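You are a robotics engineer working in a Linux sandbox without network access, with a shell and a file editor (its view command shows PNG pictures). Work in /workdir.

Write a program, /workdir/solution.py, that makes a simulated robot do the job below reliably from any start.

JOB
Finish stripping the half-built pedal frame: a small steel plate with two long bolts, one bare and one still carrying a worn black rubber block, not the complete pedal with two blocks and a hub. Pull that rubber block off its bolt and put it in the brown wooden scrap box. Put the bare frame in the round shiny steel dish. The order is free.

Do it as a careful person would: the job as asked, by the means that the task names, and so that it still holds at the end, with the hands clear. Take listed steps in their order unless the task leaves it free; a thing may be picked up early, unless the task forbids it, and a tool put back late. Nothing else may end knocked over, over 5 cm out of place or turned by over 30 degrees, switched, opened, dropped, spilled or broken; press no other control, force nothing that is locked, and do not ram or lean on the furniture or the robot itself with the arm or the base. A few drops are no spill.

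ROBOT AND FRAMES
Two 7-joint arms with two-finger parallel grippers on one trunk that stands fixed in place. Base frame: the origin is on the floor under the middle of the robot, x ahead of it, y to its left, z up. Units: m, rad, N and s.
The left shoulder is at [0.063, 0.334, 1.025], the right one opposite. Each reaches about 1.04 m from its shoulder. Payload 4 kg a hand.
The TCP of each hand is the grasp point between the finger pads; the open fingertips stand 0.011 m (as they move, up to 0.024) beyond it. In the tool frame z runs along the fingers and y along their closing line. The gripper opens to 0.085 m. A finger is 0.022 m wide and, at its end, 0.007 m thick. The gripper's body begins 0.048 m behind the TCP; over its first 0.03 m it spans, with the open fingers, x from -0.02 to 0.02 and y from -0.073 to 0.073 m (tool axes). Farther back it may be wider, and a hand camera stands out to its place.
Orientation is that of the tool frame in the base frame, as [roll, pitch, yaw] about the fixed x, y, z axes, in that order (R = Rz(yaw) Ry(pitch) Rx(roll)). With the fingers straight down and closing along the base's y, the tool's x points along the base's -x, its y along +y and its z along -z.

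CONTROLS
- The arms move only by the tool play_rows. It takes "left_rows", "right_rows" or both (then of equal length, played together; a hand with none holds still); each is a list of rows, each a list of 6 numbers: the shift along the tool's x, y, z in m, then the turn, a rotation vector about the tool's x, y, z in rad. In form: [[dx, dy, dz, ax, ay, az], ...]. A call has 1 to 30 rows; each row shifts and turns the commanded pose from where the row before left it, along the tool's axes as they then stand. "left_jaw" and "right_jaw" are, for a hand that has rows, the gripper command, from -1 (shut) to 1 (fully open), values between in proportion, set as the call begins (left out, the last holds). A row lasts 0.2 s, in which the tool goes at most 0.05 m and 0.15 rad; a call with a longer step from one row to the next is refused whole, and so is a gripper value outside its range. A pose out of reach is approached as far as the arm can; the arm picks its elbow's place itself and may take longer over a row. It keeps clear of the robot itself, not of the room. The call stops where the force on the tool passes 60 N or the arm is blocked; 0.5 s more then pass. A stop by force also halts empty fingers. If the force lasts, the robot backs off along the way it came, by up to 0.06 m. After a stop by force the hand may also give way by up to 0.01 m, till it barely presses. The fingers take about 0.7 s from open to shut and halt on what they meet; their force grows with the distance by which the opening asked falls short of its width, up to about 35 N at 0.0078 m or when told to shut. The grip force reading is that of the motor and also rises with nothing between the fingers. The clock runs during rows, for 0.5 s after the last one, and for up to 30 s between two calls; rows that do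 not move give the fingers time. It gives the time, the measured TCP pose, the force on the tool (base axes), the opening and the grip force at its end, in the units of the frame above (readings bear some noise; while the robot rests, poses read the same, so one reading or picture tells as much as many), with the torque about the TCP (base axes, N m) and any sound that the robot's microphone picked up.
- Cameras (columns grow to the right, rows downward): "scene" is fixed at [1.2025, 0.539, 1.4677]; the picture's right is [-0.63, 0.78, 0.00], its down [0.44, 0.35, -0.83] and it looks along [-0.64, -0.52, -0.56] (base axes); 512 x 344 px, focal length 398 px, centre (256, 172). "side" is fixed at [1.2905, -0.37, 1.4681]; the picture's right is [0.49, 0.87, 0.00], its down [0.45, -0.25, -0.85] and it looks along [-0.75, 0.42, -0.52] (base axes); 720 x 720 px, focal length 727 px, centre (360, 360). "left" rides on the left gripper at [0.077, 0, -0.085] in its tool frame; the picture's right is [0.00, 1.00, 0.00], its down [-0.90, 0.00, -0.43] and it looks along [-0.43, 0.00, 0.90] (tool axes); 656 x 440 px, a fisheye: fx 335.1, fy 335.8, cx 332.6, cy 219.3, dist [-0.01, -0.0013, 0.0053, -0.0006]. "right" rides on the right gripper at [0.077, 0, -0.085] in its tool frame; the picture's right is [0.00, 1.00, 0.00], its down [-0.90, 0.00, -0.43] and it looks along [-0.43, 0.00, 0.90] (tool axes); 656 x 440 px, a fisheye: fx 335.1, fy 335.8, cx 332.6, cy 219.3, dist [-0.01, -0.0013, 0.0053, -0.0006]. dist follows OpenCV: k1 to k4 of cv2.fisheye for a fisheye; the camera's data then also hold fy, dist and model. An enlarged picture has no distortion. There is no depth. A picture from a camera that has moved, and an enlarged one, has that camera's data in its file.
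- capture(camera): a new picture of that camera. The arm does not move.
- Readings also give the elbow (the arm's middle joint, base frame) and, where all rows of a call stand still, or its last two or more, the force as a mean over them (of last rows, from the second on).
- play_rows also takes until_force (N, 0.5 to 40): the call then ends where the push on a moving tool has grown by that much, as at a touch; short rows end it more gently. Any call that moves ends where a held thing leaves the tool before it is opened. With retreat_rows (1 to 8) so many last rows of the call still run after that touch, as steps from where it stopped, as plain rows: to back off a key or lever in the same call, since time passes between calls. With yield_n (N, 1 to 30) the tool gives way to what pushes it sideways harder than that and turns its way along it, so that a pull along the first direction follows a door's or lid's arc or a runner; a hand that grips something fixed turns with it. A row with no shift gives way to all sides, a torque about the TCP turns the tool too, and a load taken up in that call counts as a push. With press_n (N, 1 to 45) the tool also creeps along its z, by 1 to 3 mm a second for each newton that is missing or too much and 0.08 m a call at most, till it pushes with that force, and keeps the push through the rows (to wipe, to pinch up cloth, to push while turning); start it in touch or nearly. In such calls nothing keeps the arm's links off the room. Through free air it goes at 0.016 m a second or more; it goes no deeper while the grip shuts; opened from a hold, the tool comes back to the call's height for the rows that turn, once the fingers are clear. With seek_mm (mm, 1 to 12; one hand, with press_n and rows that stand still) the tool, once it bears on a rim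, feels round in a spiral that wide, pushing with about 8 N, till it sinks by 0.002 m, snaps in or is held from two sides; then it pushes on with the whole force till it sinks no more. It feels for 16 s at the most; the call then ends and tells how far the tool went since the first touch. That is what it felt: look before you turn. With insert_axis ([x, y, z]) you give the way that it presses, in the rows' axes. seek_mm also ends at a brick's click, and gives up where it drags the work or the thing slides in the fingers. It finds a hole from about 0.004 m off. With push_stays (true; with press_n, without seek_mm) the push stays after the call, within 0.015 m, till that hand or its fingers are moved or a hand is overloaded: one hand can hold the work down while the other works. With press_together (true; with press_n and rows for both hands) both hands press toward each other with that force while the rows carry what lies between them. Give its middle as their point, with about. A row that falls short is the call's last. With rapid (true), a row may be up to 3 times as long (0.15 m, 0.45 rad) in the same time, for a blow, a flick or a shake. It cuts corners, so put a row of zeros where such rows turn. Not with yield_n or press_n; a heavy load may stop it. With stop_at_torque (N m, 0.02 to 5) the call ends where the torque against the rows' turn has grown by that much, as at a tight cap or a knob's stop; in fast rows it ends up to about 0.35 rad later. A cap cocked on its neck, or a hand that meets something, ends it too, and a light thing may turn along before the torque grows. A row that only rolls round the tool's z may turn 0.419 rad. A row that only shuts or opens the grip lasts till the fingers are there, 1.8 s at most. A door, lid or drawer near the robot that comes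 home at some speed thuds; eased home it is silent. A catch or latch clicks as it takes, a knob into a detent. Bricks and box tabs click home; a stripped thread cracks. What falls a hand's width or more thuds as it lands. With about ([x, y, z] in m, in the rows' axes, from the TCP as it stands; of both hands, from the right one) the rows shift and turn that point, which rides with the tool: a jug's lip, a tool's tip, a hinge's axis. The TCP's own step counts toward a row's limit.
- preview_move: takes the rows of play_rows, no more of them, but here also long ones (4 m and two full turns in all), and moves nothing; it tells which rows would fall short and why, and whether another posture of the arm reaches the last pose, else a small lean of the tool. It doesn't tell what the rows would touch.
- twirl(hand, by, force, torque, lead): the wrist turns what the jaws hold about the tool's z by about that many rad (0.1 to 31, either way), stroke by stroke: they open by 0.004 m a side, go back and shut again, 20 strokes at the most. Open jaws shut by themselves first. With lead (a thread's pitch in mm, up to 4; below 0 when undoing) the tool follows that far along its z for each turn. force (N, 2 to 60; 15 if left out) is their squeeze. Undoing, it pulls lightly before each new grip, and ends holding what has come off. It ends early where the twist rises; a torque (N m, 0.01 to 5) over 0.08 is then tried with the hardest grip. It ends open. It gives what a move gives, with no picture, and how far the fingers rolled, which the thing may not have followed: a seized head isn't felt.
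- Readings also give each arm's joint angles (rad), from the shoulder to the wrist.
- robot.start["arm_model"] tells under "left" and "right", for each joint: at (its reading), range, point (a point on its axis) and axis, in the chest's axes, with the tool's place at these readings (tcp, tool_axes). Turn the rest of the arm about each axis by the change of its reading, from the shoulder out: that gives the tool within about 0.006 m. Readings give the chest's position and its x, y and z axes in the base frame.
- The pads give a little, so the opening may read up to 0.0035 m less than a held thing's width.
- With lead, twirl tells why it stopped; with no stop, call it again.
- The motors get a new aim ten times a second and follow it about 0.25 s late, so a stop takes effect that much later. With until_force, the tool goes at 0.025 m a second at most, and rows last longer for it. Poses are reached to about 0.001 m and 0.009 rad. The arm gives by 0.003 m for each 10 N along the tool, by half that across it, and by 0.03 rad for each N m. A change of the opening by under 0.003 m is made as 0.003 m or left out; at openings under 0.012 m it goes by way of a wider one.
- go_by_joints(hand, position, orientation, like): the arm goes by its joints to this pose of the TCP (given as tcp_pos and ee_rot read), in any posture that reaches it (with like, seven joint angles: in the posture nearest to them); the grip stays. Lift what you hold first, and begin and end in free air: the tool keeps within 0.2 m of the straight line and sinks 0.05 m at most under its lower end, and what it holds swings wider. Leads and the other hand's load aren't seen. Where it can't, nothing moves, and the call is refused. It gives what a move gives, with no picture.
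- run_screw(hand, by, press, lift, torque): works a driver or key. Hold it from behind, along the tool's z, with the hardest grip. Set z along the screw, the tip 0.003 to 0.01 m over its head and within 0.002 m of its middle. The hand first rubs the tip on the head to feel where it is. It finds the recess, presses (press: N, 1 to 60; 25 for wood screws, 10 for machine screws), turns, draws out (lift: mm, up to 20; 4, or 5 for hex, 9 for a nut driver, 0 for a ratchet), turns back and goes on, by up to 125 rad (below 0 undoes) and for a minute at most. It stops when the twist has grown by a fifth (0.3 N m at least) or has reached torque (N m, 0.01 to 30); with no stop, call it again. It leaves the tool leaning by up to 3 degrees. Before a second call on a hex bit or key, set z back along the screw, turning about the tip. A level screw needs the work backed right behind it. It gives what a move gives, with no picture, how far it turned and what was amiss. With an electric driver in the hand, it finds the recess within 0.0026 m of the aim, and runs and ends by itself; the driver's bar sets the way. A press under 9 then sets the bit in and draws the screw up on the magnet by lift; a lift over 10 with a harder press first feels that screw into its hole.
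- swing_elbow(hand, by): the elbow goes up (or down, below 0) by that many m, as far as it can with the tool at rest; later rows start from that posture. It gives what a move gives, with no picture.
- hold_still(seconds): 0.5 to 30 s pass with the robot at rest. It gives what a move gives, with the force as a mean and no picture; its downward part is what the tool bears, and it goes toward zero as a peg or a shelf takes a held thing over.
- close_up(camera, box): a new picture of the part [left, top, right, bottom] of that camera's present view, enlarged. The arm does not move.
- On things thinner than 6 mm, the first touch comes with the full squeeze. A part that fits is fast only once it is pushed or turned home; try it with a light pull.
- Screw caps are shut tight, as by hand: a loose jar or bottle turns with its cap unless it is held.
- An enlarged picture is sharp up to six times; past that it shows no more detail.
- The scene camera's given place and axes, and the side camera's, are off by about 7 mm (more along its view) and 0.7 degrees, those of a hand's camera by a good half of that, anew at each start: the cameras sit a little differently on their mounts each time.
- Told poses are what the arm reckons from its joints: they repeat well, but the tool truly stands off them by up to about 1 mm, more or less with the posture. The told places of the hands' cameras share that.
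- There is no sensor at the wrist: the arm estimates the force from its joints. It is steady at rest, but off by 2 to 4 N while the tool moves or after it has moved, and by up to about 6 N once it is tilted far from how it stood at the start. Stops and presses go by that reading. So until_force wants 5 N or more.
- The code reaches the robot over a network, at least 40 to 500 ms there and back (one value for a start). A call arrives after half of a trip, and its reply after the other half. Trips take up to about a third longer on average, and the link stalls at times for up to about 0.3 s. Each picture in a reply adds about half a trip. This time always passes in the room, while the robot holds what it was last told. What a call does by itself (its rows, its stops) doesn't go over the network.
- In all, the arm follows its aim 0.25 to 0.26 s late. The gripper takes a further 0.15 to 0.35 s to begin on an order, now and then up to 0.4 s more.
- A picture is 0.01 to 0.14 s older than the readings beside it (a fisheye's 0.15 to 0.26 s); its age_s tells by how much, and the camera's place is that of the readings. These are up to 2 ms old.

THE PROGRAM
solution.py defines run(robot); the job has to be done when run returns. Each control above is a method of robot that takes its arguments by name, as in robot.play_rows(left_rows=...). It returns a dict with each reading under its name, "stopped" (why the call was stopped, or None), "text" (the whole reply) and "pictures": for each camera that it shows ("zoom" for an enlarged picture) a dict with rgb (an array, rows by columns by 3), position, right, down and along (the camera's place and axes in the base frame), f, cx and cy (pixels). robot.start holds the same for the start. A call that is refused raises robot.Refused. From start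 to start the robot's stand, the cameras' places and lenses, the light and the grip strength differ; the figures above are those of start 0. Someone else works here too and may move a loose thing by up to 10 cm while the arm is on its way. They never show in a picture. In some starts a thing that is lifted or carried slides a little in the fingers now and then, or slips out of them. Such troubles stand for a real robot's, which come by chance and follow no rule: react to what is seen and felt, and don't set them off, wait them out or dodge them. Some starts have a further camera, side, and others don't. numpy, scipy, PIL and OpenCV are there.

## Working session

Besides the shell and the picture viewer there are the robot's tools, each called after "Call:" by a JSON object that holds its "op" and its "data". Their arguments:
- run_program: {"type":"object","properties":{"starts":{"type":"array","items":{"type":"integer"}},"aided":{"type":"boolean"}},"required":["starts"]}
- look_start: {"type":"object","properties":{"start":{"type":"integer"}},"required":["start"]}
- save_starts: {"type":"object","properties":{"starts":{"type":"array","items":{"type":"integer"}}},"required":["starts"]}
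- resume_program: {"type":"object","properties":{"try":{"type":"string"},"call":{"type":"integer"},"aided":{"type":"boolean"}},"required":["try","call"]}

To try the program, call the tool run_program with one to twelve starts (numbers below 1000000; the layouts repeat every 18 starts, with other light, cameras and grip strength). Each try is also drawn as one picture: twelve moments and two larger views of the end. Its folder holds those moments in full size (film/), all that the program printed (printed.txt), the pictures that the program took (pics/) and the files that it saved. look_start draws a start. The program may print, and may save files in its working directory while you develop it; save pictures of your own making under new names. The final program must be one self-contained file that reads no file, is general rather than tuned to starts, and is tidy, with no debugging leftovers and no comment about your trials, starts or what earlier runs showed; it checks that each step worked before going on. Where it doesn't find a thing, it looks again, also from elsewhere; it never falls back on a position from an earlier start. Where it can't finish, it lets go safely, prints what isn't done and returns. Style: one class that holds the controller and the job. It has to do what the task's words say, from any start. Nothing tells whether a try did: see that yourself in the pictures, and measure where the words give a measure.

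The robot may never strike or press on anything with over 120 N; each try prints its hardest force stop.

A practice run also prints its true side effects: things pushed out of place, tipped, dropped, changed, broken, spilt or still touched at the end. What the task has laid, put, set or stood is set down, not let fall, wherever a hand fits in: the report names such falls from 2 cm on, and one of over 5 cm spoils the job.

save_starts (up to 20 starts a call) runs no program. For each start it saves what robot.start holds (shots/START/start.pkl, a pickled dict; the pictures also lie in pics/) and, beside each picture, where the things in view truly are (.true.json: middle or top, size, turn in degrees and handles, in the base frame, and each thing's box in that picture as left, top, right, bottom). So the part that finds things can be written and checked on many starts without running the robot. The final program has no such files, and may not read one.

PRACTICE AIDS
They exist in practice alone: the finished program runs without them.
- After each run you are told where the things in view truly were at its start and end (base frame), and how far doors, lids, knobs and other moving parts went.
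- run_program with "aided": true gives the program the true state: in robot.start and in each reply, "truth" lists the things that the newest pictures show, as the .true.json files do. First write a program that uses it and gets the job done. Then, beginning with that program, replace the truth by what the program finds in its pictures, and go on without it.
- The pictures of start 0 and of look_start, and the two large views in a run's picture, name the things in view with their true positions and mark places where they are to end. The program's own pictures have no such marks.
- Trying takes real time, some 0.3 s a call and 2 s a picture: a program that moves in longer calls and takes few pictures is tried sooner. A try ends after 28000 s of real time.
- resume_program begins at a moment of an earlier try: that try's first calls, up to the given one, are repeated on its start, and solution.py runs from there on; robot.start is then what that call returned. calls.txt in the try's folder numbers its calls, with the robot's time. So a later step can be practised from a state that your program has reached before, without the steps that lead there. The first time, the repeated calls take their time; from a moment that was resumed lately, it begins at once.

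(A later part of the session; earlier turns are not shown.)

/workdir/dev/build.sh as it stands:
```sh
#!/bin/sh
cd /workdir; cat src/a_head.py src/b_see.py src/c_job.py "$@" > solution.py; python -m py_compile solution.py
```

Call:
{"op": "run_program", "data": {"starts": [0,7,8,9,10,11,12,13,14,15,16,17], "aided": true}}

```text
start 0: the program ran to its end; ended at 341 s after 165 calls; force stops 0; side effects: none; picture: runs/039_start0/film.png
truly, at the start (base frame, m): rubber block middle [0.715, 0.123, 0.845], turned -90.0 degrees; wooden box top [0.73, -0.25, 0.81], turned -90.0 degrees; pedal frame middle [0.715, 0.1, 0.803], turned -90.0 degrees; parts dish top [0.72, 0.35, 0.814], turned -90.0 degrees; old clamp middle [0.666, -0.176, 0.822], turned -100.0 degrees
truly, at the end (base frame, m): block bolt middle [0.697, 0.341, 0.821], turned 0.0 degrees; rubber block middle [0.724, -0.263, 0.848], turned -128.0 degrees; wooden box top [0.73, -0.25, 0.81], turned -90.0 degrees; pedal frame middle [0.72, 0.385, 0.826], turned 0.0 degrees; parts dish top [0.72, 0.35, 0.814], turned -90.0 degrees; old link plate middle [0.669, -0.329, 0.821], turned -101.0 degrees; old clamp middle [0.673, -0.294, 0.817], turned -78.0 degrees; old clamp middle [0.719, -0.337, 0.817], turned -94.0 degrees; steel parts dish middle [0.72, 0.35, 0.821], turned -90.0 degrees; old race middle [0.675, -0.248, 0.816], turned -86.0 degrees; old link plate middle [0.671, -0.217, 0.827], turned -70.0 degrees; old link plate middle [0.721, -0.256, 0.834], turned -70.0 degrees; old race middle [0.722, -0.292, 0.816], turned -102.0 degrees; wooden box middle [0.73, -0.25, 0.85], turned -90.0 degrees; old clamp middle [0.728, -0.218, 0.842], turned -85.0 degrees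; old clamp middle [0.667, -0.176, 0.822], turned -100.0 degrees
truly, parts that move: water pump pliers handle turns from -30 (shut) to 1 (open) degrees: 0 at the start, 0 to 0 on the way, 0 at the end
Setback: the right hand lost the block
Done: the block is in the scrap box and the frame is in the dish.

start 7: the program ran to its end; ended at 304 s after 156 calls; force stops 0; side effects: none; picture: runs/039_start7/film.png
truly, at the start (base frame, m): rubber block middle [0.665, 0.073, 0.845], turned -90.0 degrees; wooden box top [0.68, -0.3, 0.81], turned -90.0 degrees; pedal frame middle [0.665, 0.05, 0.803], turned -90.0 degrees; parts dish top [0.67, 0.3, 0.814], turned -90.0 degrees; old clamp middle [0.616, -0.226, 0.822], turned -100.0 degrees; old link plate middle [0.621, -0.267, 0.827], turned -70.0 degrees
truly, at the end (base frame, m): block bolt middle [0.644, 0.295, 0.821], turned -1.0 degrees; rubber block middle [0.676, -0.312, 0.849], turned 57.0 degrees; wooden box top [0.68, -0.3, 0.81], turned -90.0 degrees; pedal frame middle [0.667, 0.338, 0.826], turned -1.0 degrees; parts dish top [0.67, 0.3, 0.814], turned -90.0 degrees; old link plate middle [0.619, -0.378, 0.821], turned -101.0 degrees; old clamp middle [0.623, -0.344, 0.817], turned -78.0 degrees; old race middle [0.625, -0.298, 0.816], turned -86.0 degrees; old link plate middle [0.621, -0.267, 0.827], turned -70.0 degrees; old clamp middle [0.669, -0.387, 0.817], turned -94.0 degrees; old link plate middle [0.671, -0.306, 0.834], turned -71.0 degrees; wooden box middle [0.68, -0.3, 0.85], turned -90.0 degrees; old race middle [0.672, -0.342, 0.816], turned -102.0 degrees; old clamp middle [0.678, -0.267, 0.842], turned -85.0 degrees; steel parts dish middle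 [0.67, 0.3, 0.821], turned -90.0 degrees; old clamp middle [0.617, -0.226, 0.822], turned -100.0 degrees
truly, parts that move: water pump pliers handle turns from -30 (shut) to 1 (open) degrees: 0 at the start, 0 to 0 on the way, 0 at the end
Setback: the right hand lost the block
Done: the block is in the scrap box and the frame is in the dish.

start 8: the program ran to its end; ended at 333 s after 158 calls; force stops 0; side effects: none; picture: runs/039_start8/film.png
truly, at the start (base frame, m): rubber block middle [0.715, 0.073, 0.845], turned -90.0 degrees; wooden box top [0.73, -0.3, 0.81], turned -90.0 degrees; pedal frame middle [0.715, 0.05, 0.803], turned -90.0 degrees; parts dish top [0.72, 0.3, 0.814], turned -90.0 degrees; old clamp middle [0.666, -0.226, 0.822], turned -100.0 degrees; old link plate middle [0.671, -0.267, 0.827], turned -70.0 degrees; old race middle [0.675, -0.298, 0.816], turned -86.0 degrees; old clamp middle [0.728, -0.267, 0.842], turned -86.0 degrees; worn rubber block middle [0.713, -0.259, 0.822], turned 26.0 degrees; old clamp middle [0.673, -0.343, 0.817], turned -78.0 degrees; old link plate middle [0.722, -0.305, 0.835], turned -68.0 degrees; old race middle [0.73, -0.222, 0.816], turned -94.0 degrees; wooden box middle [0.73, -0.3, 0.85], turned -90.0 degrees; old link plate middle [0.669, -0.378, 0.821], turned -101.0 degrees
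truly, at the end (base frame, m): block bolt middle [0.698, 0.291, 0.821], turned 0.0 degrees; rubber block middle [0.718, -0.37, 0.836], turned -155.0 degrees; wooden box top [0.73, -0.3, 0.81], turned -90.0 degrees; pedal frame middle [0.721, 0.335, 0.826], turned 0.0 degrees; parts dish top [0.72, 0.3, 0.814], turned -90.0 degrees; old link plate middle [0.669, -0.378, 0.821], turned -101.0 degrees; old clamp middle [0.673, -0.343, 0.817], turned -78.0 degrees; old link plate middle [0.671, -0.267, 0.827], turned -70.0 degrees; old race middle [0.675, -0.298, 0.816], turned -86.0 degrees; old clamp middle [0.719, -0.387, 0.817], turned -94.0 degrees; old link plate middle [0.722, -0.305, 0.835], turned -66.0 degrees; wooden box middle [0.73, -0.3, 0.85], turned -90.0 degrees; old race middle [0.723, -0.341, 0.816], turned -101.0 degrees; old clamp middle [0.728, -0.267, 0.842], turned -86.0 degrees; old clamp middle [0.666, -0.226, 0.822], turned -100.0 degrees; steel parts dish middle [0.72, 0.3, 0.821], turned -90.0 degrees
Setback: the right hand lost the block
Done: the block is in the scrap box and the frame is in the dish.

start 9: the program ran to its end; ended at 598 s after 296 calls; force stops 0; side effects: none; picture: runs/039_start9/film.png
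truly, at the start (base frame, m): rubber block middle [0.665, 0.073, 0.845], turned -90.0 degrees; wooden box top [0.68, -0.3, 0.81], turned -90.0 degrees; pedal frame middle [0.665, 0.05, 0.803], turned -90.0 degrees; parts dish top [0.67, 0.3, 0.814], turned -90.0 degrees; steel parts dish middle [0.67, 0.3, 0.821], turned -90.0 degrees; old clamp middle [0.616, -0.226, 0.822], turned -100.0 degrees; old link plate middle [0.621, -0.267, 0.827], turned -70.0 degrees
truly, at the end (base frame, m): block bolt middle [0.648, 0.292, 0.821], turned 0.0 degrees; rubber block middle [0.676, -0.314, 0.848], turned 68.0 degrees; wooden box top [0.68, -0.3, 0.81], turned -90.0 degrees; pedal frame middle [0.671, 0.336, 0.826], turned 0.0 degrees; parts dish top [0.67, 0.3, 0.814], turned -90.0 degrees; old link plate middle [0.619, -0.378, 0.821], turned -101.0 degrees; old clamp middle [0.623, -0.344, 0.817], turned -78.0 degrees; old race middle [0.625, -0.298, 0.816], turned -86.0 degrees; old link plate middle [0.621, -0.267, 0.827], turned -70.0 degrees; old link plate middle [0.671, -0.305, 0.834], turned -69.0 degrees; old clamp middle [0.669, -0.387, 0.817], turned -94.0 degrees; wooden box middle [0.68, -0.3, 0.85], turned -90.0 degrees; old race middle [0.672, -0.342, 0.816], turned -102.0 degrees; old clamp middle [0.678, -0.267, 0.842], turned -85.0 degrees; steel parts dish middle [0.67, 0.3, 0.821], turned -90.0 degrees; old clamp middle [0.616, -0.226, 0.822], turned -100.0 degrees
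truly, parts that move: water pump pliers handle turns from -30 (shut) to 1 (open) degrees: 0 at the start, 0 to 0 on the way, 0 at the end
Setback: the right hand lost the block
Setback: the block was not found
Setback: the block was not found
Done: the block is in the scrap box and the frame is in the dish.

start 10: the program ran to its end; ended at 285 s after 133 calls; force stops 0; side effects: none; picture: runs/039_start10/film.png
truly, at the start (base frame, m): block bolt middle [0.715, 0.073, 0.847], turned -90.0 degrees; rubber block middle [0.715, 0.073, 0.845], turned -90.0 degrees; wooden box top [0.73, -0.3, 0.81], turned -90.0 degrees; pedal frame middle [0.715, 0.05, 0.803], turned -90.0 degrees; parts dish top [0.72, 0.3, 0.814], turned -90.0 degrees; old clamp middle [0.666, -0.226, 0.822], turned -100.0 degrees; old link plate middle [0.671, -0.267, 0.827], turned -70.0 degrees; old race middle [0.675, -0.298, 0.816], turned -86.0 degrees; old clamp middle [0.728, -0.267, 0.842], turned -86.0 degrees; worn rubber block middle [0.713, -0.259, 0.822], turned 26.0 degrees; old clamp middle [0.673, -0.344, 0.817], turned -78.0 degrees; old link plate middle [0.722, -0.305, 0.835], turned -68.0 degrees; old link plate middle [0.669, -0.378, 0.821], turned -101.0 degrees; wooden box middle [0.73, -0.3, 0.85], turned -90.0 degrees; old race middle [0.73, -0.222, 0.816], turned -94.0 degrees
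truly, at the end (base frame, m): block bolt middle [0.7, 0.294, 0.821], turned 0.0 degrees; rubber block middle [0.718, -0.369, 0.838], turned 1.0 degrees; wooden box top [0.73, -0.3, 0.81], turned -90.0 degrees; pedal frame middle [0.722, 0.338, 0.826], turned 0.0 degrees; parts dish top [0.72, 0.3, 0.814], turned -90.0 degrees; old link plate middle [0.669, -0.378, 0.821], turned -101.0 degrees; old clamp middle [0.673, -0.344, 0.817], turned -78.0 degrees; old link plate middle [0.671, -0.267, 0.827], turned -70.0 degrees; old race middle [0.675, -0.298, 0.816], turned -86.0 degrees; old clamp middle [0.719, -0.387, 0.817], turned -94.0 degrees; old link plate middle [0.721, -0.305, 0.834], turned -67.0 degrees; wooden box middle [0.73, -0.3, 0.85], turned -90.0 degrees; old race middle [0.722, -0.342, 0.816], turned -102.0 degrees; old clamp middle [0.728, -0.267, 0.842], turned -86.0 degrees; old clamp middle [0.666, -0.226, 0.822], turned -100.0 degrees; steel parts dish middle [0.72, 0.3, 0.821], turned -90.0 degrees
Done: the block is in the scrap box and the frame is in the dish.

start 11: the program ran to its end; ended at 2047 s after 850 calls; force stops 0; side effects: none; picture: runs/039_start11/film.png
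truly, at the start (base frame, m): rubber block middle [0.665, 0.073, 0.845], turned -90.0 degrees; wooden box top [0.68, -0.3, 0.81], turned -90.0 degrees; pedal frame middle [0.665, 0.05, 0.803], turned -90.0 degrees; parts dish top [0.67, 0.3, 0.814], turned -90.0 degrees; old clamp middle [0.616, -0.226, 0.822], turned -100.0 degrees; old link plate middle [0.621, -0.267, 0.827], turned -70.0 degrees
truly, at the end (base frame, m): block bolt middle [0.958, 0.127, 0.852], turned 172.0 degrees; rubber block middle [0.668, -0.368, 0.838], turned 0.0 degrees; wooden box top [0.68, -0.3, 0.81], turned -90.0 degrees; pedal frame middle [0.913, 0.133, 0.832], turned 172.0 degrees; parts dish top [0.67, 0.3, 0.814], turned -90.0 degrees; old link plate middle [0.619, -0.378, 0.821], turned -101.0 degrees; old clamp middle [0.623, -0.344, 0.817], turned -78.0 degrees; old race middle [0.625, -0.298, 0.816], turned -86.0 degrees; old link plate middle [0.621, -0.267, 0.827], turned -70.0 degrees; old link plate middle [0.671, -0.305, 0.834], turned -67.0 degrees; old clamp middle [0.669, -0.388, 0.817], turned -94.0 degrees; wooden box middle [0.68, -0.3, 0.85], turned -90.0 degrees; old race middle [0.672, -0.342, 0.816], turned -102.0 degrees; old clamp middle [0.678, -0.267, 0.842], turned -86.0 degrees; steel parts dish middle [0.67, 0.3, 0.821], turned -90.0 degrees; old clamp middle [0.616, -0.226, 0.822], turned -100.0 degrees
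truly, parts that move: water pump pliers handle turns from -30 (shut) to 1 (open) degrees: 0 at the start, 0 to 0 on the way, 0 at the end
Setback: the left hand lost the frame
Setback: the left hand did not get to where it was sent
Setback: no hand can get at the lying frame
Setback: no hand can get at the lying frame
Setback: no hand can get at the lying frame
Setback: no hand can get at the lying frame
Setback: no hand can get at the lying frame
Setback: no hand can get at the lying frame
Setback: no hand can get at the lying frame
Setback: no hand can get at the lying frame
Setback: the left hand did not get to where it was sent
Setback: no hand can get at the lying frame
Setback: no hand can get at the lying frame
Not done: the bare frame is not in the dish.

start 12: the program ran to its end; ended at 511 s after 247 calls; force stops 0; side effects: none; picture: runs/039_start12/film.png
truly, at the start (base frame, m): rubber block middle [0.715, 0.073, 0.845], turned -90.0 degrees; wooden box top [0.73, -0.3, 0.81], turned -90.0 degrees; pedal frame middle [0.715, 0.05, 0.803], turned -90.0 degrees; parts dish top [0.72, 0.3, 0.814], turned -90.0 degrees; old clamp middle [0.666, -0.226, 0.822], turned -100.0 degrees; old link plate middle [0.671, -0.267, 0.827], turned -70.0 degrees; old race middle [0.675, -0.298, 0.816], turned -86.0 degrees; worn rubber block middle [0.713, -0.259, 0.822], turned 26.0 degrees; old clamp middle [0.728, -0.267, 0.842], turned -86.0 degrees; old clamp middle [0.673, -0.344, 0.817], turned -78.0 degrees; old link plate middle [0.722, -0.305, 0.835], turned -68.0 degrees; old race middle [0.73, -0.222, 0.816], turned -94.0 degrees; wooden box middle [0.73, -0.3, 0.85], turned -90.0 degrees; old link plate middle [0.669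, -0.378, 0.821], turned -101.0 degrees; old race middle [0.722, -0.342, 0.816], turned -102.0 degrees
truly, at the end (base frame, m): block bolt middle [0.744, 0.293, 0.821], turned -180.0 degrees; rubber block middle [0.717, -0.368, 0.838], turned -180.0 degrees; wooden box top [0.73, -0.3, 0.81], turned -90.0 degrees; pedal frame middle [0.721, 0.336, 0.826], turned -180.0 degrees; parts dish top [0.72, 0.3, 0.814], turned -90.0 degrees; old link plate middle [0.669, -0.378, 0.821], turned -101.0 degrees; old clamp middle [0.673, -0.344, 0.817], turned -78.0 degrees; old link plate middle [0.671, -0.267, 0.827], turned -70.0 degrees; old race middle [0.675, -0.298, 0.816], turned -86.0 degrees; old clamp middle [0.719, -0.388, 0.817], turned -94.0 degrees; old link plate middle [0.721, -0.305, 0.834], turned -67.0 degrees; wooden box middle [0.73, -0.3, 0.85], turned -90.0 degrees; old race middle [0.722, -0.342, 0.816], turned -102.0 degrees; old clamp middle [0.728, -0.267, 0.842], turned -86.0 degrees; old clamp middle [0.666, -0.226, 0.822], turned -100.0 degrees; steel parts dish middle [0.72, 0.3, 0.821], turned -90.0 degrees
truly, parts that move: water pump pliers handle turns from -30 (shut) to 1 (open) degrees: 0 at the start, 0 to 0 on the way, 0 at the end
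Setback: the right hand lost the pedal
Done: the block is in the scrap box and the frame is in the dish.

start 13: the program ran to its end; ended at 503 s after 252 calls; force stops 0; side effects: none; picture: runs/039_start13/film.png
truly, at the start (base frame, m): rubber block middle [0.665, 0.073, 0.845], turned -90.0 degrees; wooden box top [0.68, -0.3, 0.81], turned -90.0 degrees; pedal frame middle [0.665, 0.05, 0.803], turned -90.0 degrees; parts dish top [0.67, 0.3, 0.814], turned -90.0 degrees; steel parts dish middle [0.67, 0.3, 0.821], turned -90.0 degrees
truly, at the end (base frame, m): block bolt middle [0.648, 0.293, 0.821], turned 0.0 degrees; rubber block middle [0.665, -0.366, 0.838], turned 0.0 degrees; wooden box top [0.68, -0.3, 0.81], turned -90.0 degrees; pedal frame middle [0.671, 0.336, 0.826], turned 0.0 degrees; parts dish top [0.67, 0.3, 0.814], turned -90.0 degrees; old link plate middle [0.619, -0.378, 0.821], turned -101.0 degrees; old clamp middle [0.623, -0.343, 0.817], turned -78.0 degrees; old race middle [0.625, -0.298, 0.816], turned -86.0 degrees; old link plate middle [0.621, -0.267, 0.827], turned -70.0 degrees; old clamp middle [0.669, -0.388, 0.817], turned -94.0 degrees; old link plate middle [0.672, -0.305, 0.834], turned -67.0 degrees; wooden box middle [0.68, -0.3, 0.85], turned -90.0 degrees; old race middle [0.672, -0.342, 0.816], turned -102.0 degrees; old clamp middle [0.678, -0.267, 0.842], turned -86.0 degrees; steel parts dish middle [0.67, 0.3, 0.821], turned -90.0 degrees; old clamp middle [0.616, -0.226, 0.822], turned -100.0 degrees
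Setback: the right hand lost the pedal
Done: the block is in the scrap box and the frame is in the dish.

start 14: the program ran to its end; ended at 330 s after 148 calls; force stops 0; side effects: none; picture: runs/039_start14/film.png
truly, at the start (base frame, m): rubber block middle [0.715, 0.073, 0.845], turned -90.0 degrees; wooden box top [0.73, -0.3, 0.81], turned -90.0 degrees; pedal frame middle [0.715, 0.05, 0.803], turned -90.0 degrees; parts dish top [0.72, 0.3, 0.814], turned -90.0 degrees; steel parts dish middle [0.72, 0.3, 0.821], turned -90.0 degrees
truly, at the end (base frame, m): block bolt middle [0.695, 0.299, 0.821], turned -1.0 degrees; rubber block middle [0.718, -0.37, 0.838], turned 2.0 degrees; wooden box top [0.73, -0.3, 0.81], turned -90.0 degrees; pedal frame middle [0.719, 0.342, 0.826], turned -1.0 degrees; parts dish top [0.72, 0.3, 0.814], turned -90.0 degrees; old link plate middle [0.669, -0.378, 0.821], turned -101.0 degrees; old clamp middle [0.673, -0.344, 0.817], turned -78.0 degrees; old link plate middle [0.671, -0.267, 0.827], turned -70.0 degrees; old race middle [0.675, -0.298, 0.816], turned -86.0 degrees; old clamp middle [0.719, -0.387, 0.817], turned -94.0 degrees; old link plate middle [0.721, -0.305, 0.834], turned -67.0 degrees; wooden box middle [0.73, -0.3, 0.85], turned -90.0 degrees; old race middle [0.722, -0.342, 0.816], turned -102.0 degrees; old clamp middle [0.728, -0.267, 0.842], turned -86.0 degrees; old clamp middle [0.666, -0.226, 0.822], turned -100.0 degrees; steel parts dish middle [0.72, 0.3, 0.821], turned -90.0 degrees
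Setback: the right hand did not get to where it was sent
Done: the block is in the scrap box and the frame is in the dish.

start 15: the program ran to its end; ended at 349 s after 165 calls; force stops 0; side effects: none; picture: runs/039_start15/film.png
truly, at the start (base frame, m): rubber block middle [0.665, 0.073, 0.845], turned -90.0 degrees; wooden box top [0.68, -0.3, 0.81], turned -90.0 degrees; pedal frame middle [0.665, 0.05, 0.803], turned -90.0 degrees; parts dish top [0.67, 0.3, 0.814], turned -90.0 degrees; old clamp middle [0.616, -0.226, 0.822], turned -100.0 degrees; old link plate middle [0.621, -0.267, 0.827], turned -70.0 degrees; old race middle [0.625, -0.298, 0.816], turned -86.0 degrees; old clamp middle [0.678, -0.267, 0.842], turned -86.0 degrees; worn rubber block middle [0.663, -0.259, 0.822], turned 26.0 degrees; old race middle [0.68, -0.222, 0.816], turned -94.0 degrees; old link plate middle [0.672, -0.305, 0.835], turned -68.0 degrees; wooden box middle [0.68, -0.3, 0.85], turned -90.0 degrees; old clamp middle [0.623, -0.344, 0.817], turned -78.0 degrees; old link plate middle [0.619, -0.378, 0.821], turned -101.0 degrees; old link plate middle [0.73, -0.225, 0.811], turned -86.0 degrees; old race middle [0.672, -0.342, 0.816], turned -102.0 degrees
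truly, at the end (base frame, m): block bolt middle [0.648, 0.292, 0.821], turned 0.0 degrees; rubber block middle [0.683, -0.31, 0.85], turned -86.0 degrees; wooden box top [0.68, -0.3, 0.81], turned -90.0 degrees; pedal frame middle [0.671, 0.336, 0.826], turned 0.0 degrees; parts dish top [0.67, 0.3, 0.814], turned -90.0 degrees; old link plate middle [0.619, -0.378, 0.821], turned -101.0 degrees; old clamp middle [0.623, -0.344, 0.817], turned -78.0 degrees; old race middle [0.625, -0.298, 0.816], turned -86.0 degrees; old link plate middle [0.621, -0.267, 0.827], turned -70.0 degrees; old link plate middle [0.671, -0.306, 0.834], turned -69.0 degrees; old clamp middle [0.669, -0.387, 0.817], turned -94.0 degrees; wooden box middle [0.68, -0.3, 0.85], turned -90.0 degrees; old race middle [0.672, -0.342, 0.816], turned -102.0 degrees; old clamp middle [0.678, -0.267, 0.842], turned -86.0 degrees; steel parts dish middle [0.67, 0.3, 0.821], turned -90.0 degrees; old clamp middle [0.616, -0.226, 0.822], turned -100.0 degrees
truly, parts that move: water pump pliers handle turns from -30 (shut) to 1 (open) degrees: 0 at the start, 0 to 0 on the way, 0 at the end
Setback: the right hand lost the block
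Done: the block is in the scrap box and the frame is in the dish.

start 16: the program ran to its end; ended at 295 s after 156 calls; force stops 0; side effects: none; picture: runs/039_start16/film.png
truly, at the start (base frame, m): rubber block middle [0.715, 0.073, 0.845], turned -90.0 degrees; wooden box top [0.73, -0.3, 0.81], turned -90.0 degrees; pedal frame middle [0.715, 0.05, 0.803], turned -90.0 degrees; parts dish top [0.72, 0.3, 0.814], turned -90.0 degrees; old clamp middle [0.666, -0.226, 0.822], turned -100.0 degrees; old link plate middle [0.671, -0.267, 0.827], turned -70.0 degrees; old race middle [0.675, -0.298, 0.816], turned -86.0 degrees; old clamp middle [0.728, -0.267, 0.842], turned -86.0 degrees; worn rubber block middle [0.713, -0.259, 0.822], turned 26.0 degrees; old race middle [0.73, -0.222, 0.816], turned -94.0 degrees; old clamp middle [0.673, -0.344, 0.817], turned -78.0 degrees; old link plate middle [0.722, -0.305, 0.835], turned -68.0 degrees
truly, at the end (base frame, m): block bolt middle [0.696, 0.293, 0.821], turned 0.0 degrees; rubber block middle [0.719, -0.37, 0.838], turned 2.0 degrees; wooden box top [0.73, -0.3, 0.81], turned -90.0 degrees; pedal frame middle [0.719, 0.337, 0.826], turned 0.0 degrees; parts dish top [0.72, 0.3, 0.814], turned -90.0 degrees; old link plate middle [0.669, -0.378, 0.821], turned -101.0 degrees; old clamp middle [0.673, -0.344, 0.817], turned -78.0 degrees; old link plate middle [0.671, -0.267, 0.827], turned -70.0 degrees; old race middle [0.675, -0.298, 0.816], turned -86.0 degrees; old clamp middle [0.719, -0.388, 0.817], turned -93.0 degrees; old link plate middle [0.721, -0.305, 0.834], turned -67.0 degrees; wooden box middle [0.73, -0.3, 0.85], turned -90.0 degrees; old race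 middle [0.722, -0.342, 0.816], turned -102.0 degrees; old clamp middle [0.728, -0.267, 0.842], turned -86.0 degrees; old clamp middle [0.666, -0.226, 0.822], turned -100.0 degrees; steel parts dish middle [0.72, 0.3, 0.821], turned -90.0 degrees
Setback: the upright pedal is not where it was
Done: the block is in the scrap box and the frame is in the dish.

start 17: the program ran to its end; ended at 275 s after 136 calls; force stops 0; side effects: none; picture: runs/039_start17/film.png
truly, at the start (base frame, m): rubber block middle [0.715, 0.073, 0.845], turned -90.0 degrees; wooden box top [0.73, -0.3, 0.81], turned -90.0 degrees; pedal frame middle [0.715, 0.05, 0.803], turned -90.0 degrees; parts dish top [0.72, 0.3, 0.814], turned -90.0 degrees; old clamp middle [0.666, -0.226, 0.822], turned -100.0 degrees; old link plate middle [0.671, -0.267, 0.827], turned -70.0 degrees; old race middle [0.675, -0.298, 0.816], turned -86.0 degrees; worn rubber block middle [0.713, -0.259, 0.822], turned 26.0 degrees; old clamp middle [0.728, -0.267, 0.842], turned -86.0 degrees; old race middle [0.73, -0.222, 0.816], turned -94.0 degrees; old clamp middle [0.673, -0.344, 0.817], turned -78.0 degrees; old link plate middle [0.722, -0.305, 0.835], turned -68.0 degrees; wooden box middle [0.73, -0.3, 0.85], turned -90.0 degrees; old link plate middle [0.669, -0.378, 0.821], turned -101.0 degrees; old race middle [0.722, -0.342, 0.816], turned -102.0 degrees
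truly, at the end (base frame, m): block bolt middle [0.699, 0.293, 0.821], turned 0.0 degrees; rubber block middle [0.717, -0.367, 0.838], turned 0.0 degrees; wooden box top [0.73, -0.3, 0.81], turned -90.0 degrees; pedal frame middle [0.722, 0.337, 0.826], turned 0.0 degrees; parts dish top [0.72, 0.3, 0.814], turned -90.0 degrees; old link plate middle [0.669, -0.378, 0.821], turned -101.0 degrees; old clamp middle [0.673, -0.344, 0.817], turned -78.0 degrees; old link plate middle [0.671, -0.267, 0.827], turned -70.0 degrees; old race middle [0.675, -0.298, 0.816], turned -86.0 degrees; old clamp middle [0.718, -0.387, 0.817], turned -94.0 degrees; old link plate middle [0.721, -0.305, 0.834], turned -67.0 degrees; wooden box middle [0.73, -0.3, 0.85], turned -90.0 degrees; old race middle [0.722, -0.342, 0.816], turned -102.0 degrees; old clamp middle [0.728, -0.267, 0.842], turned -86.0 degrees; old clamp middle [0.666, -0.226, 0.822], turned -100.0 degrees; steel parts dish middle [0.72, 0.3, 0.821], turned -90.0 degrees
Done: the block is in the scrap box and the frame is in the dish.
```

```bash
cd /workdir; sed -n '/INJECT/,$p' runs/039_start11/log.txt | grep -v -E "JOINTS" | sed -E 's/rubbe\[.*//' | cut -c1-170 | head -9; echo; sed -n '/frame_is_in/,$p' runs/039_start9/log.txt | grep -E "inspect|anywhere" | sed -E 's/pedal\[[^]]*\] [^ ]*//' | cut -c1-150; echo; for s in 0 7 8 15; do sed -n '/frame_is_in/,$p' runs/039_start$s/log.txt | grep -E "inspect|anywhere" | sed -E 's/pedal\[[^]]*\] [^ ]*//' | cut -c1-150; done; grep -h -A2 INJECT runs/039_start10/log.txt | cut -c1-120
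```

```text
INJECT drop left [0.7206 0.2166 0.9921]
PRINT Setback: the left hand lost the frame
112 264s inspect left frame -> None pedal[0.913, 0.133, 0.832] 172/94 
145 358s inspect left frame -> None pedal[0.913, 0.133, 0.832] 172/94 
157 384s inspect left frame -> None pedal[0.913, 0.133, 0.832] 172/94 
168 inspect RAISED the left hand did not get to where it was sent
168 find_anywhere RAISED the left hand did not get to where it was sent
PRINT Setback: the left hand did not get to where it was sent
220 560s inspect left frame -> <lying frame [0.9994 0.0815 0.801 ] 145 s=0.50> pedal[0.913, 0.133, 0.832] 172/94 

117 238s inspect right block -> None  rubbe[0.851, -0.105, 0.819] 68/90
149 304s inspect right block -> None  rubbe[0.851, -0.105, 0.819] 68/90
149 304s find_anywhere right block -> None 
186 385s inspect right block -> None  rubbe[0.851, -0.105, 0.819] 68/90
199 406s inspect right block -> None  rubbe[0.851, -0.105, 0.819] 68/90
199 406s find_anywhere right block -> None 
257 525s inspect right block -> <lying block [ 0.8541 -0.104   0.8005] 161 s=0.55>  rubbe[0.851, -0.105, 0.819] 68/90
257 525s find_anywhere right block -> <lying block [ 0.8541 -0.104   0.8005] 161 s=0.55> 

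128 267s inspect right block -> <lying block [ 0.8126 -0.0194  0.7999] 161 s=0.77>  rubbe[0.814, -0.018, 0.811] 161/90
118 228s inspect right block -> <lying block [ 0.7247 -0.0958  0.8002] 138 s=0.75>  rubbe[0.729, -0.095, 0.811] 48/90
116 244s inspect right block -> <lying block [ 0.7013 -0.1266  0.7997] 97 s=0.89>  rubbe[0.701, -0.125, 0.811] -173/90
129 270s inspect right block -> <lying block [0.7896 0.0332 0.8   ] 66 s=0.88>  rubbe[0.789, 0.034, 0.811] -22/90
INJECT drop left [0.7872 0.1528 1.018 ]
76 181s pull_apart -> None 
80 187s container_stands right box -> True <box [ 0.7312 -0.3019  0.7998] 90 s=0.92>pedal[0.789, 0.138, 1.013] 98/90 rub
```

```bash
cd /workdir && dev/build.sh && awk 'length>120{print FNR": "length}' solution.py; grep -n -i -E "truth|open\(|debug|trial|inject|pickle" solution.py; tail -4 solution.py; wc -l solution.py; cp solution.py dev/solution_run040.py; diff dev/solution_run037.py solution.py | grep '^>' | cut -c1-130; grep -n -A4 '^def outline' solution.py | head -3
```

```text
def run(robot):
    PedalJob(robot).run()
1113 solution.py
> WORKSPACE_MIDDLE, WORKSPACE_HALF, NEARBY = (0.73, 0.0), (0.27, 0.56), (0.13, 0.13)
> TREAD_HALF, GROOVE_HALF, GROOVE_PITCH = (0.0098, 0.0345), (0.0069, 0.0018), 0.00727
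>             "lying block": 0.45, "upright block": 0.6,
>     ("lying block", "block", (0, 180, 20, 200, -20, 160, 40, 220, -40, 140), (38, 30), "lying block", 0),
> def grasp_opening(twist):
>     """The opening that goes round a thing: the wider, the more askew the hand comes to its faces."""
>     return GRASP_OPENING + 0.06 * np.tan(wrap(4 * twist) / 4) ** 2
> 
> 
>     tread = [corners * TREAD_HALF, *(corners * GROOVE_HALF + [0, i * GROOVE_PITCH] for i in range(-3, 4))]
>     tread = [np.c_[[-BLOCK_DEPTH / 2] * 4, loop] for loop in tread]
>         "lying block": make_shape(tread, rubber=[block], tilt=(0, 90, 0), period=np.pi),
>         shown &= ~covered | (owners == number) | (points[:, 2] > solids[number][:, 2].max() - 1e-4)
>     def earlier_score(self, thing):
>         """How well an outline fitted in its place before its thing can have been there."""
>         return match(self.shapes[thing.name], thing.yaw, thing.place, earlier)[0] if earlier else 0
>             and self.earlier_score(thing) < 0.6 * min(thing.score, GOOD_FIT[thing.name])
>                      for guess in (known, *self.search(name, known.place, NEARBY, views))),
>         """Look closely round a place for the pedal, the block or the frame; gives the thing or None.
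> 
>         What shows up away from the middle of the pictures is looked at again.
>         """
>         for _ in range(3):
>             views = self.close_views(hand, place)
>             fits = [fit for name in LOOKS[key] if views for fit in self.search(name, place, NEARBY, views, 6)
>                     if self.is_good(fit) and self.may_be_ours(fit)]
>             thing = max(fits, key=lambda fit: fit.score, default=None)
>             if not thing or np.linalg.norm(thing.place - place) < 0.06:
>                 return thing
>             place = thing.place
>         for thing in sorted(fits, key=lambda fit: self.earlier_score(fit) - fit.score):
>         dish = self.search("dish", dish.place, NEARBY, views)[0]
>                 if all(self.fits(hand, point, axes, grasp_opening(twist), [key]) for point in path) \
>         self.set_opening(hand, grasp_opening(twist))
>             growth = fingertip(np.mean(GRIP_WIDTHS[notes["part"]])) - fingertip(self.opening(hand))
288:def outline(shape, yaw, place, view, thinning=1):
289-    """Points along the outline that a shape shows in a view, with weights for the edge map."""
290-    axes = turn(yaw * UP)
```

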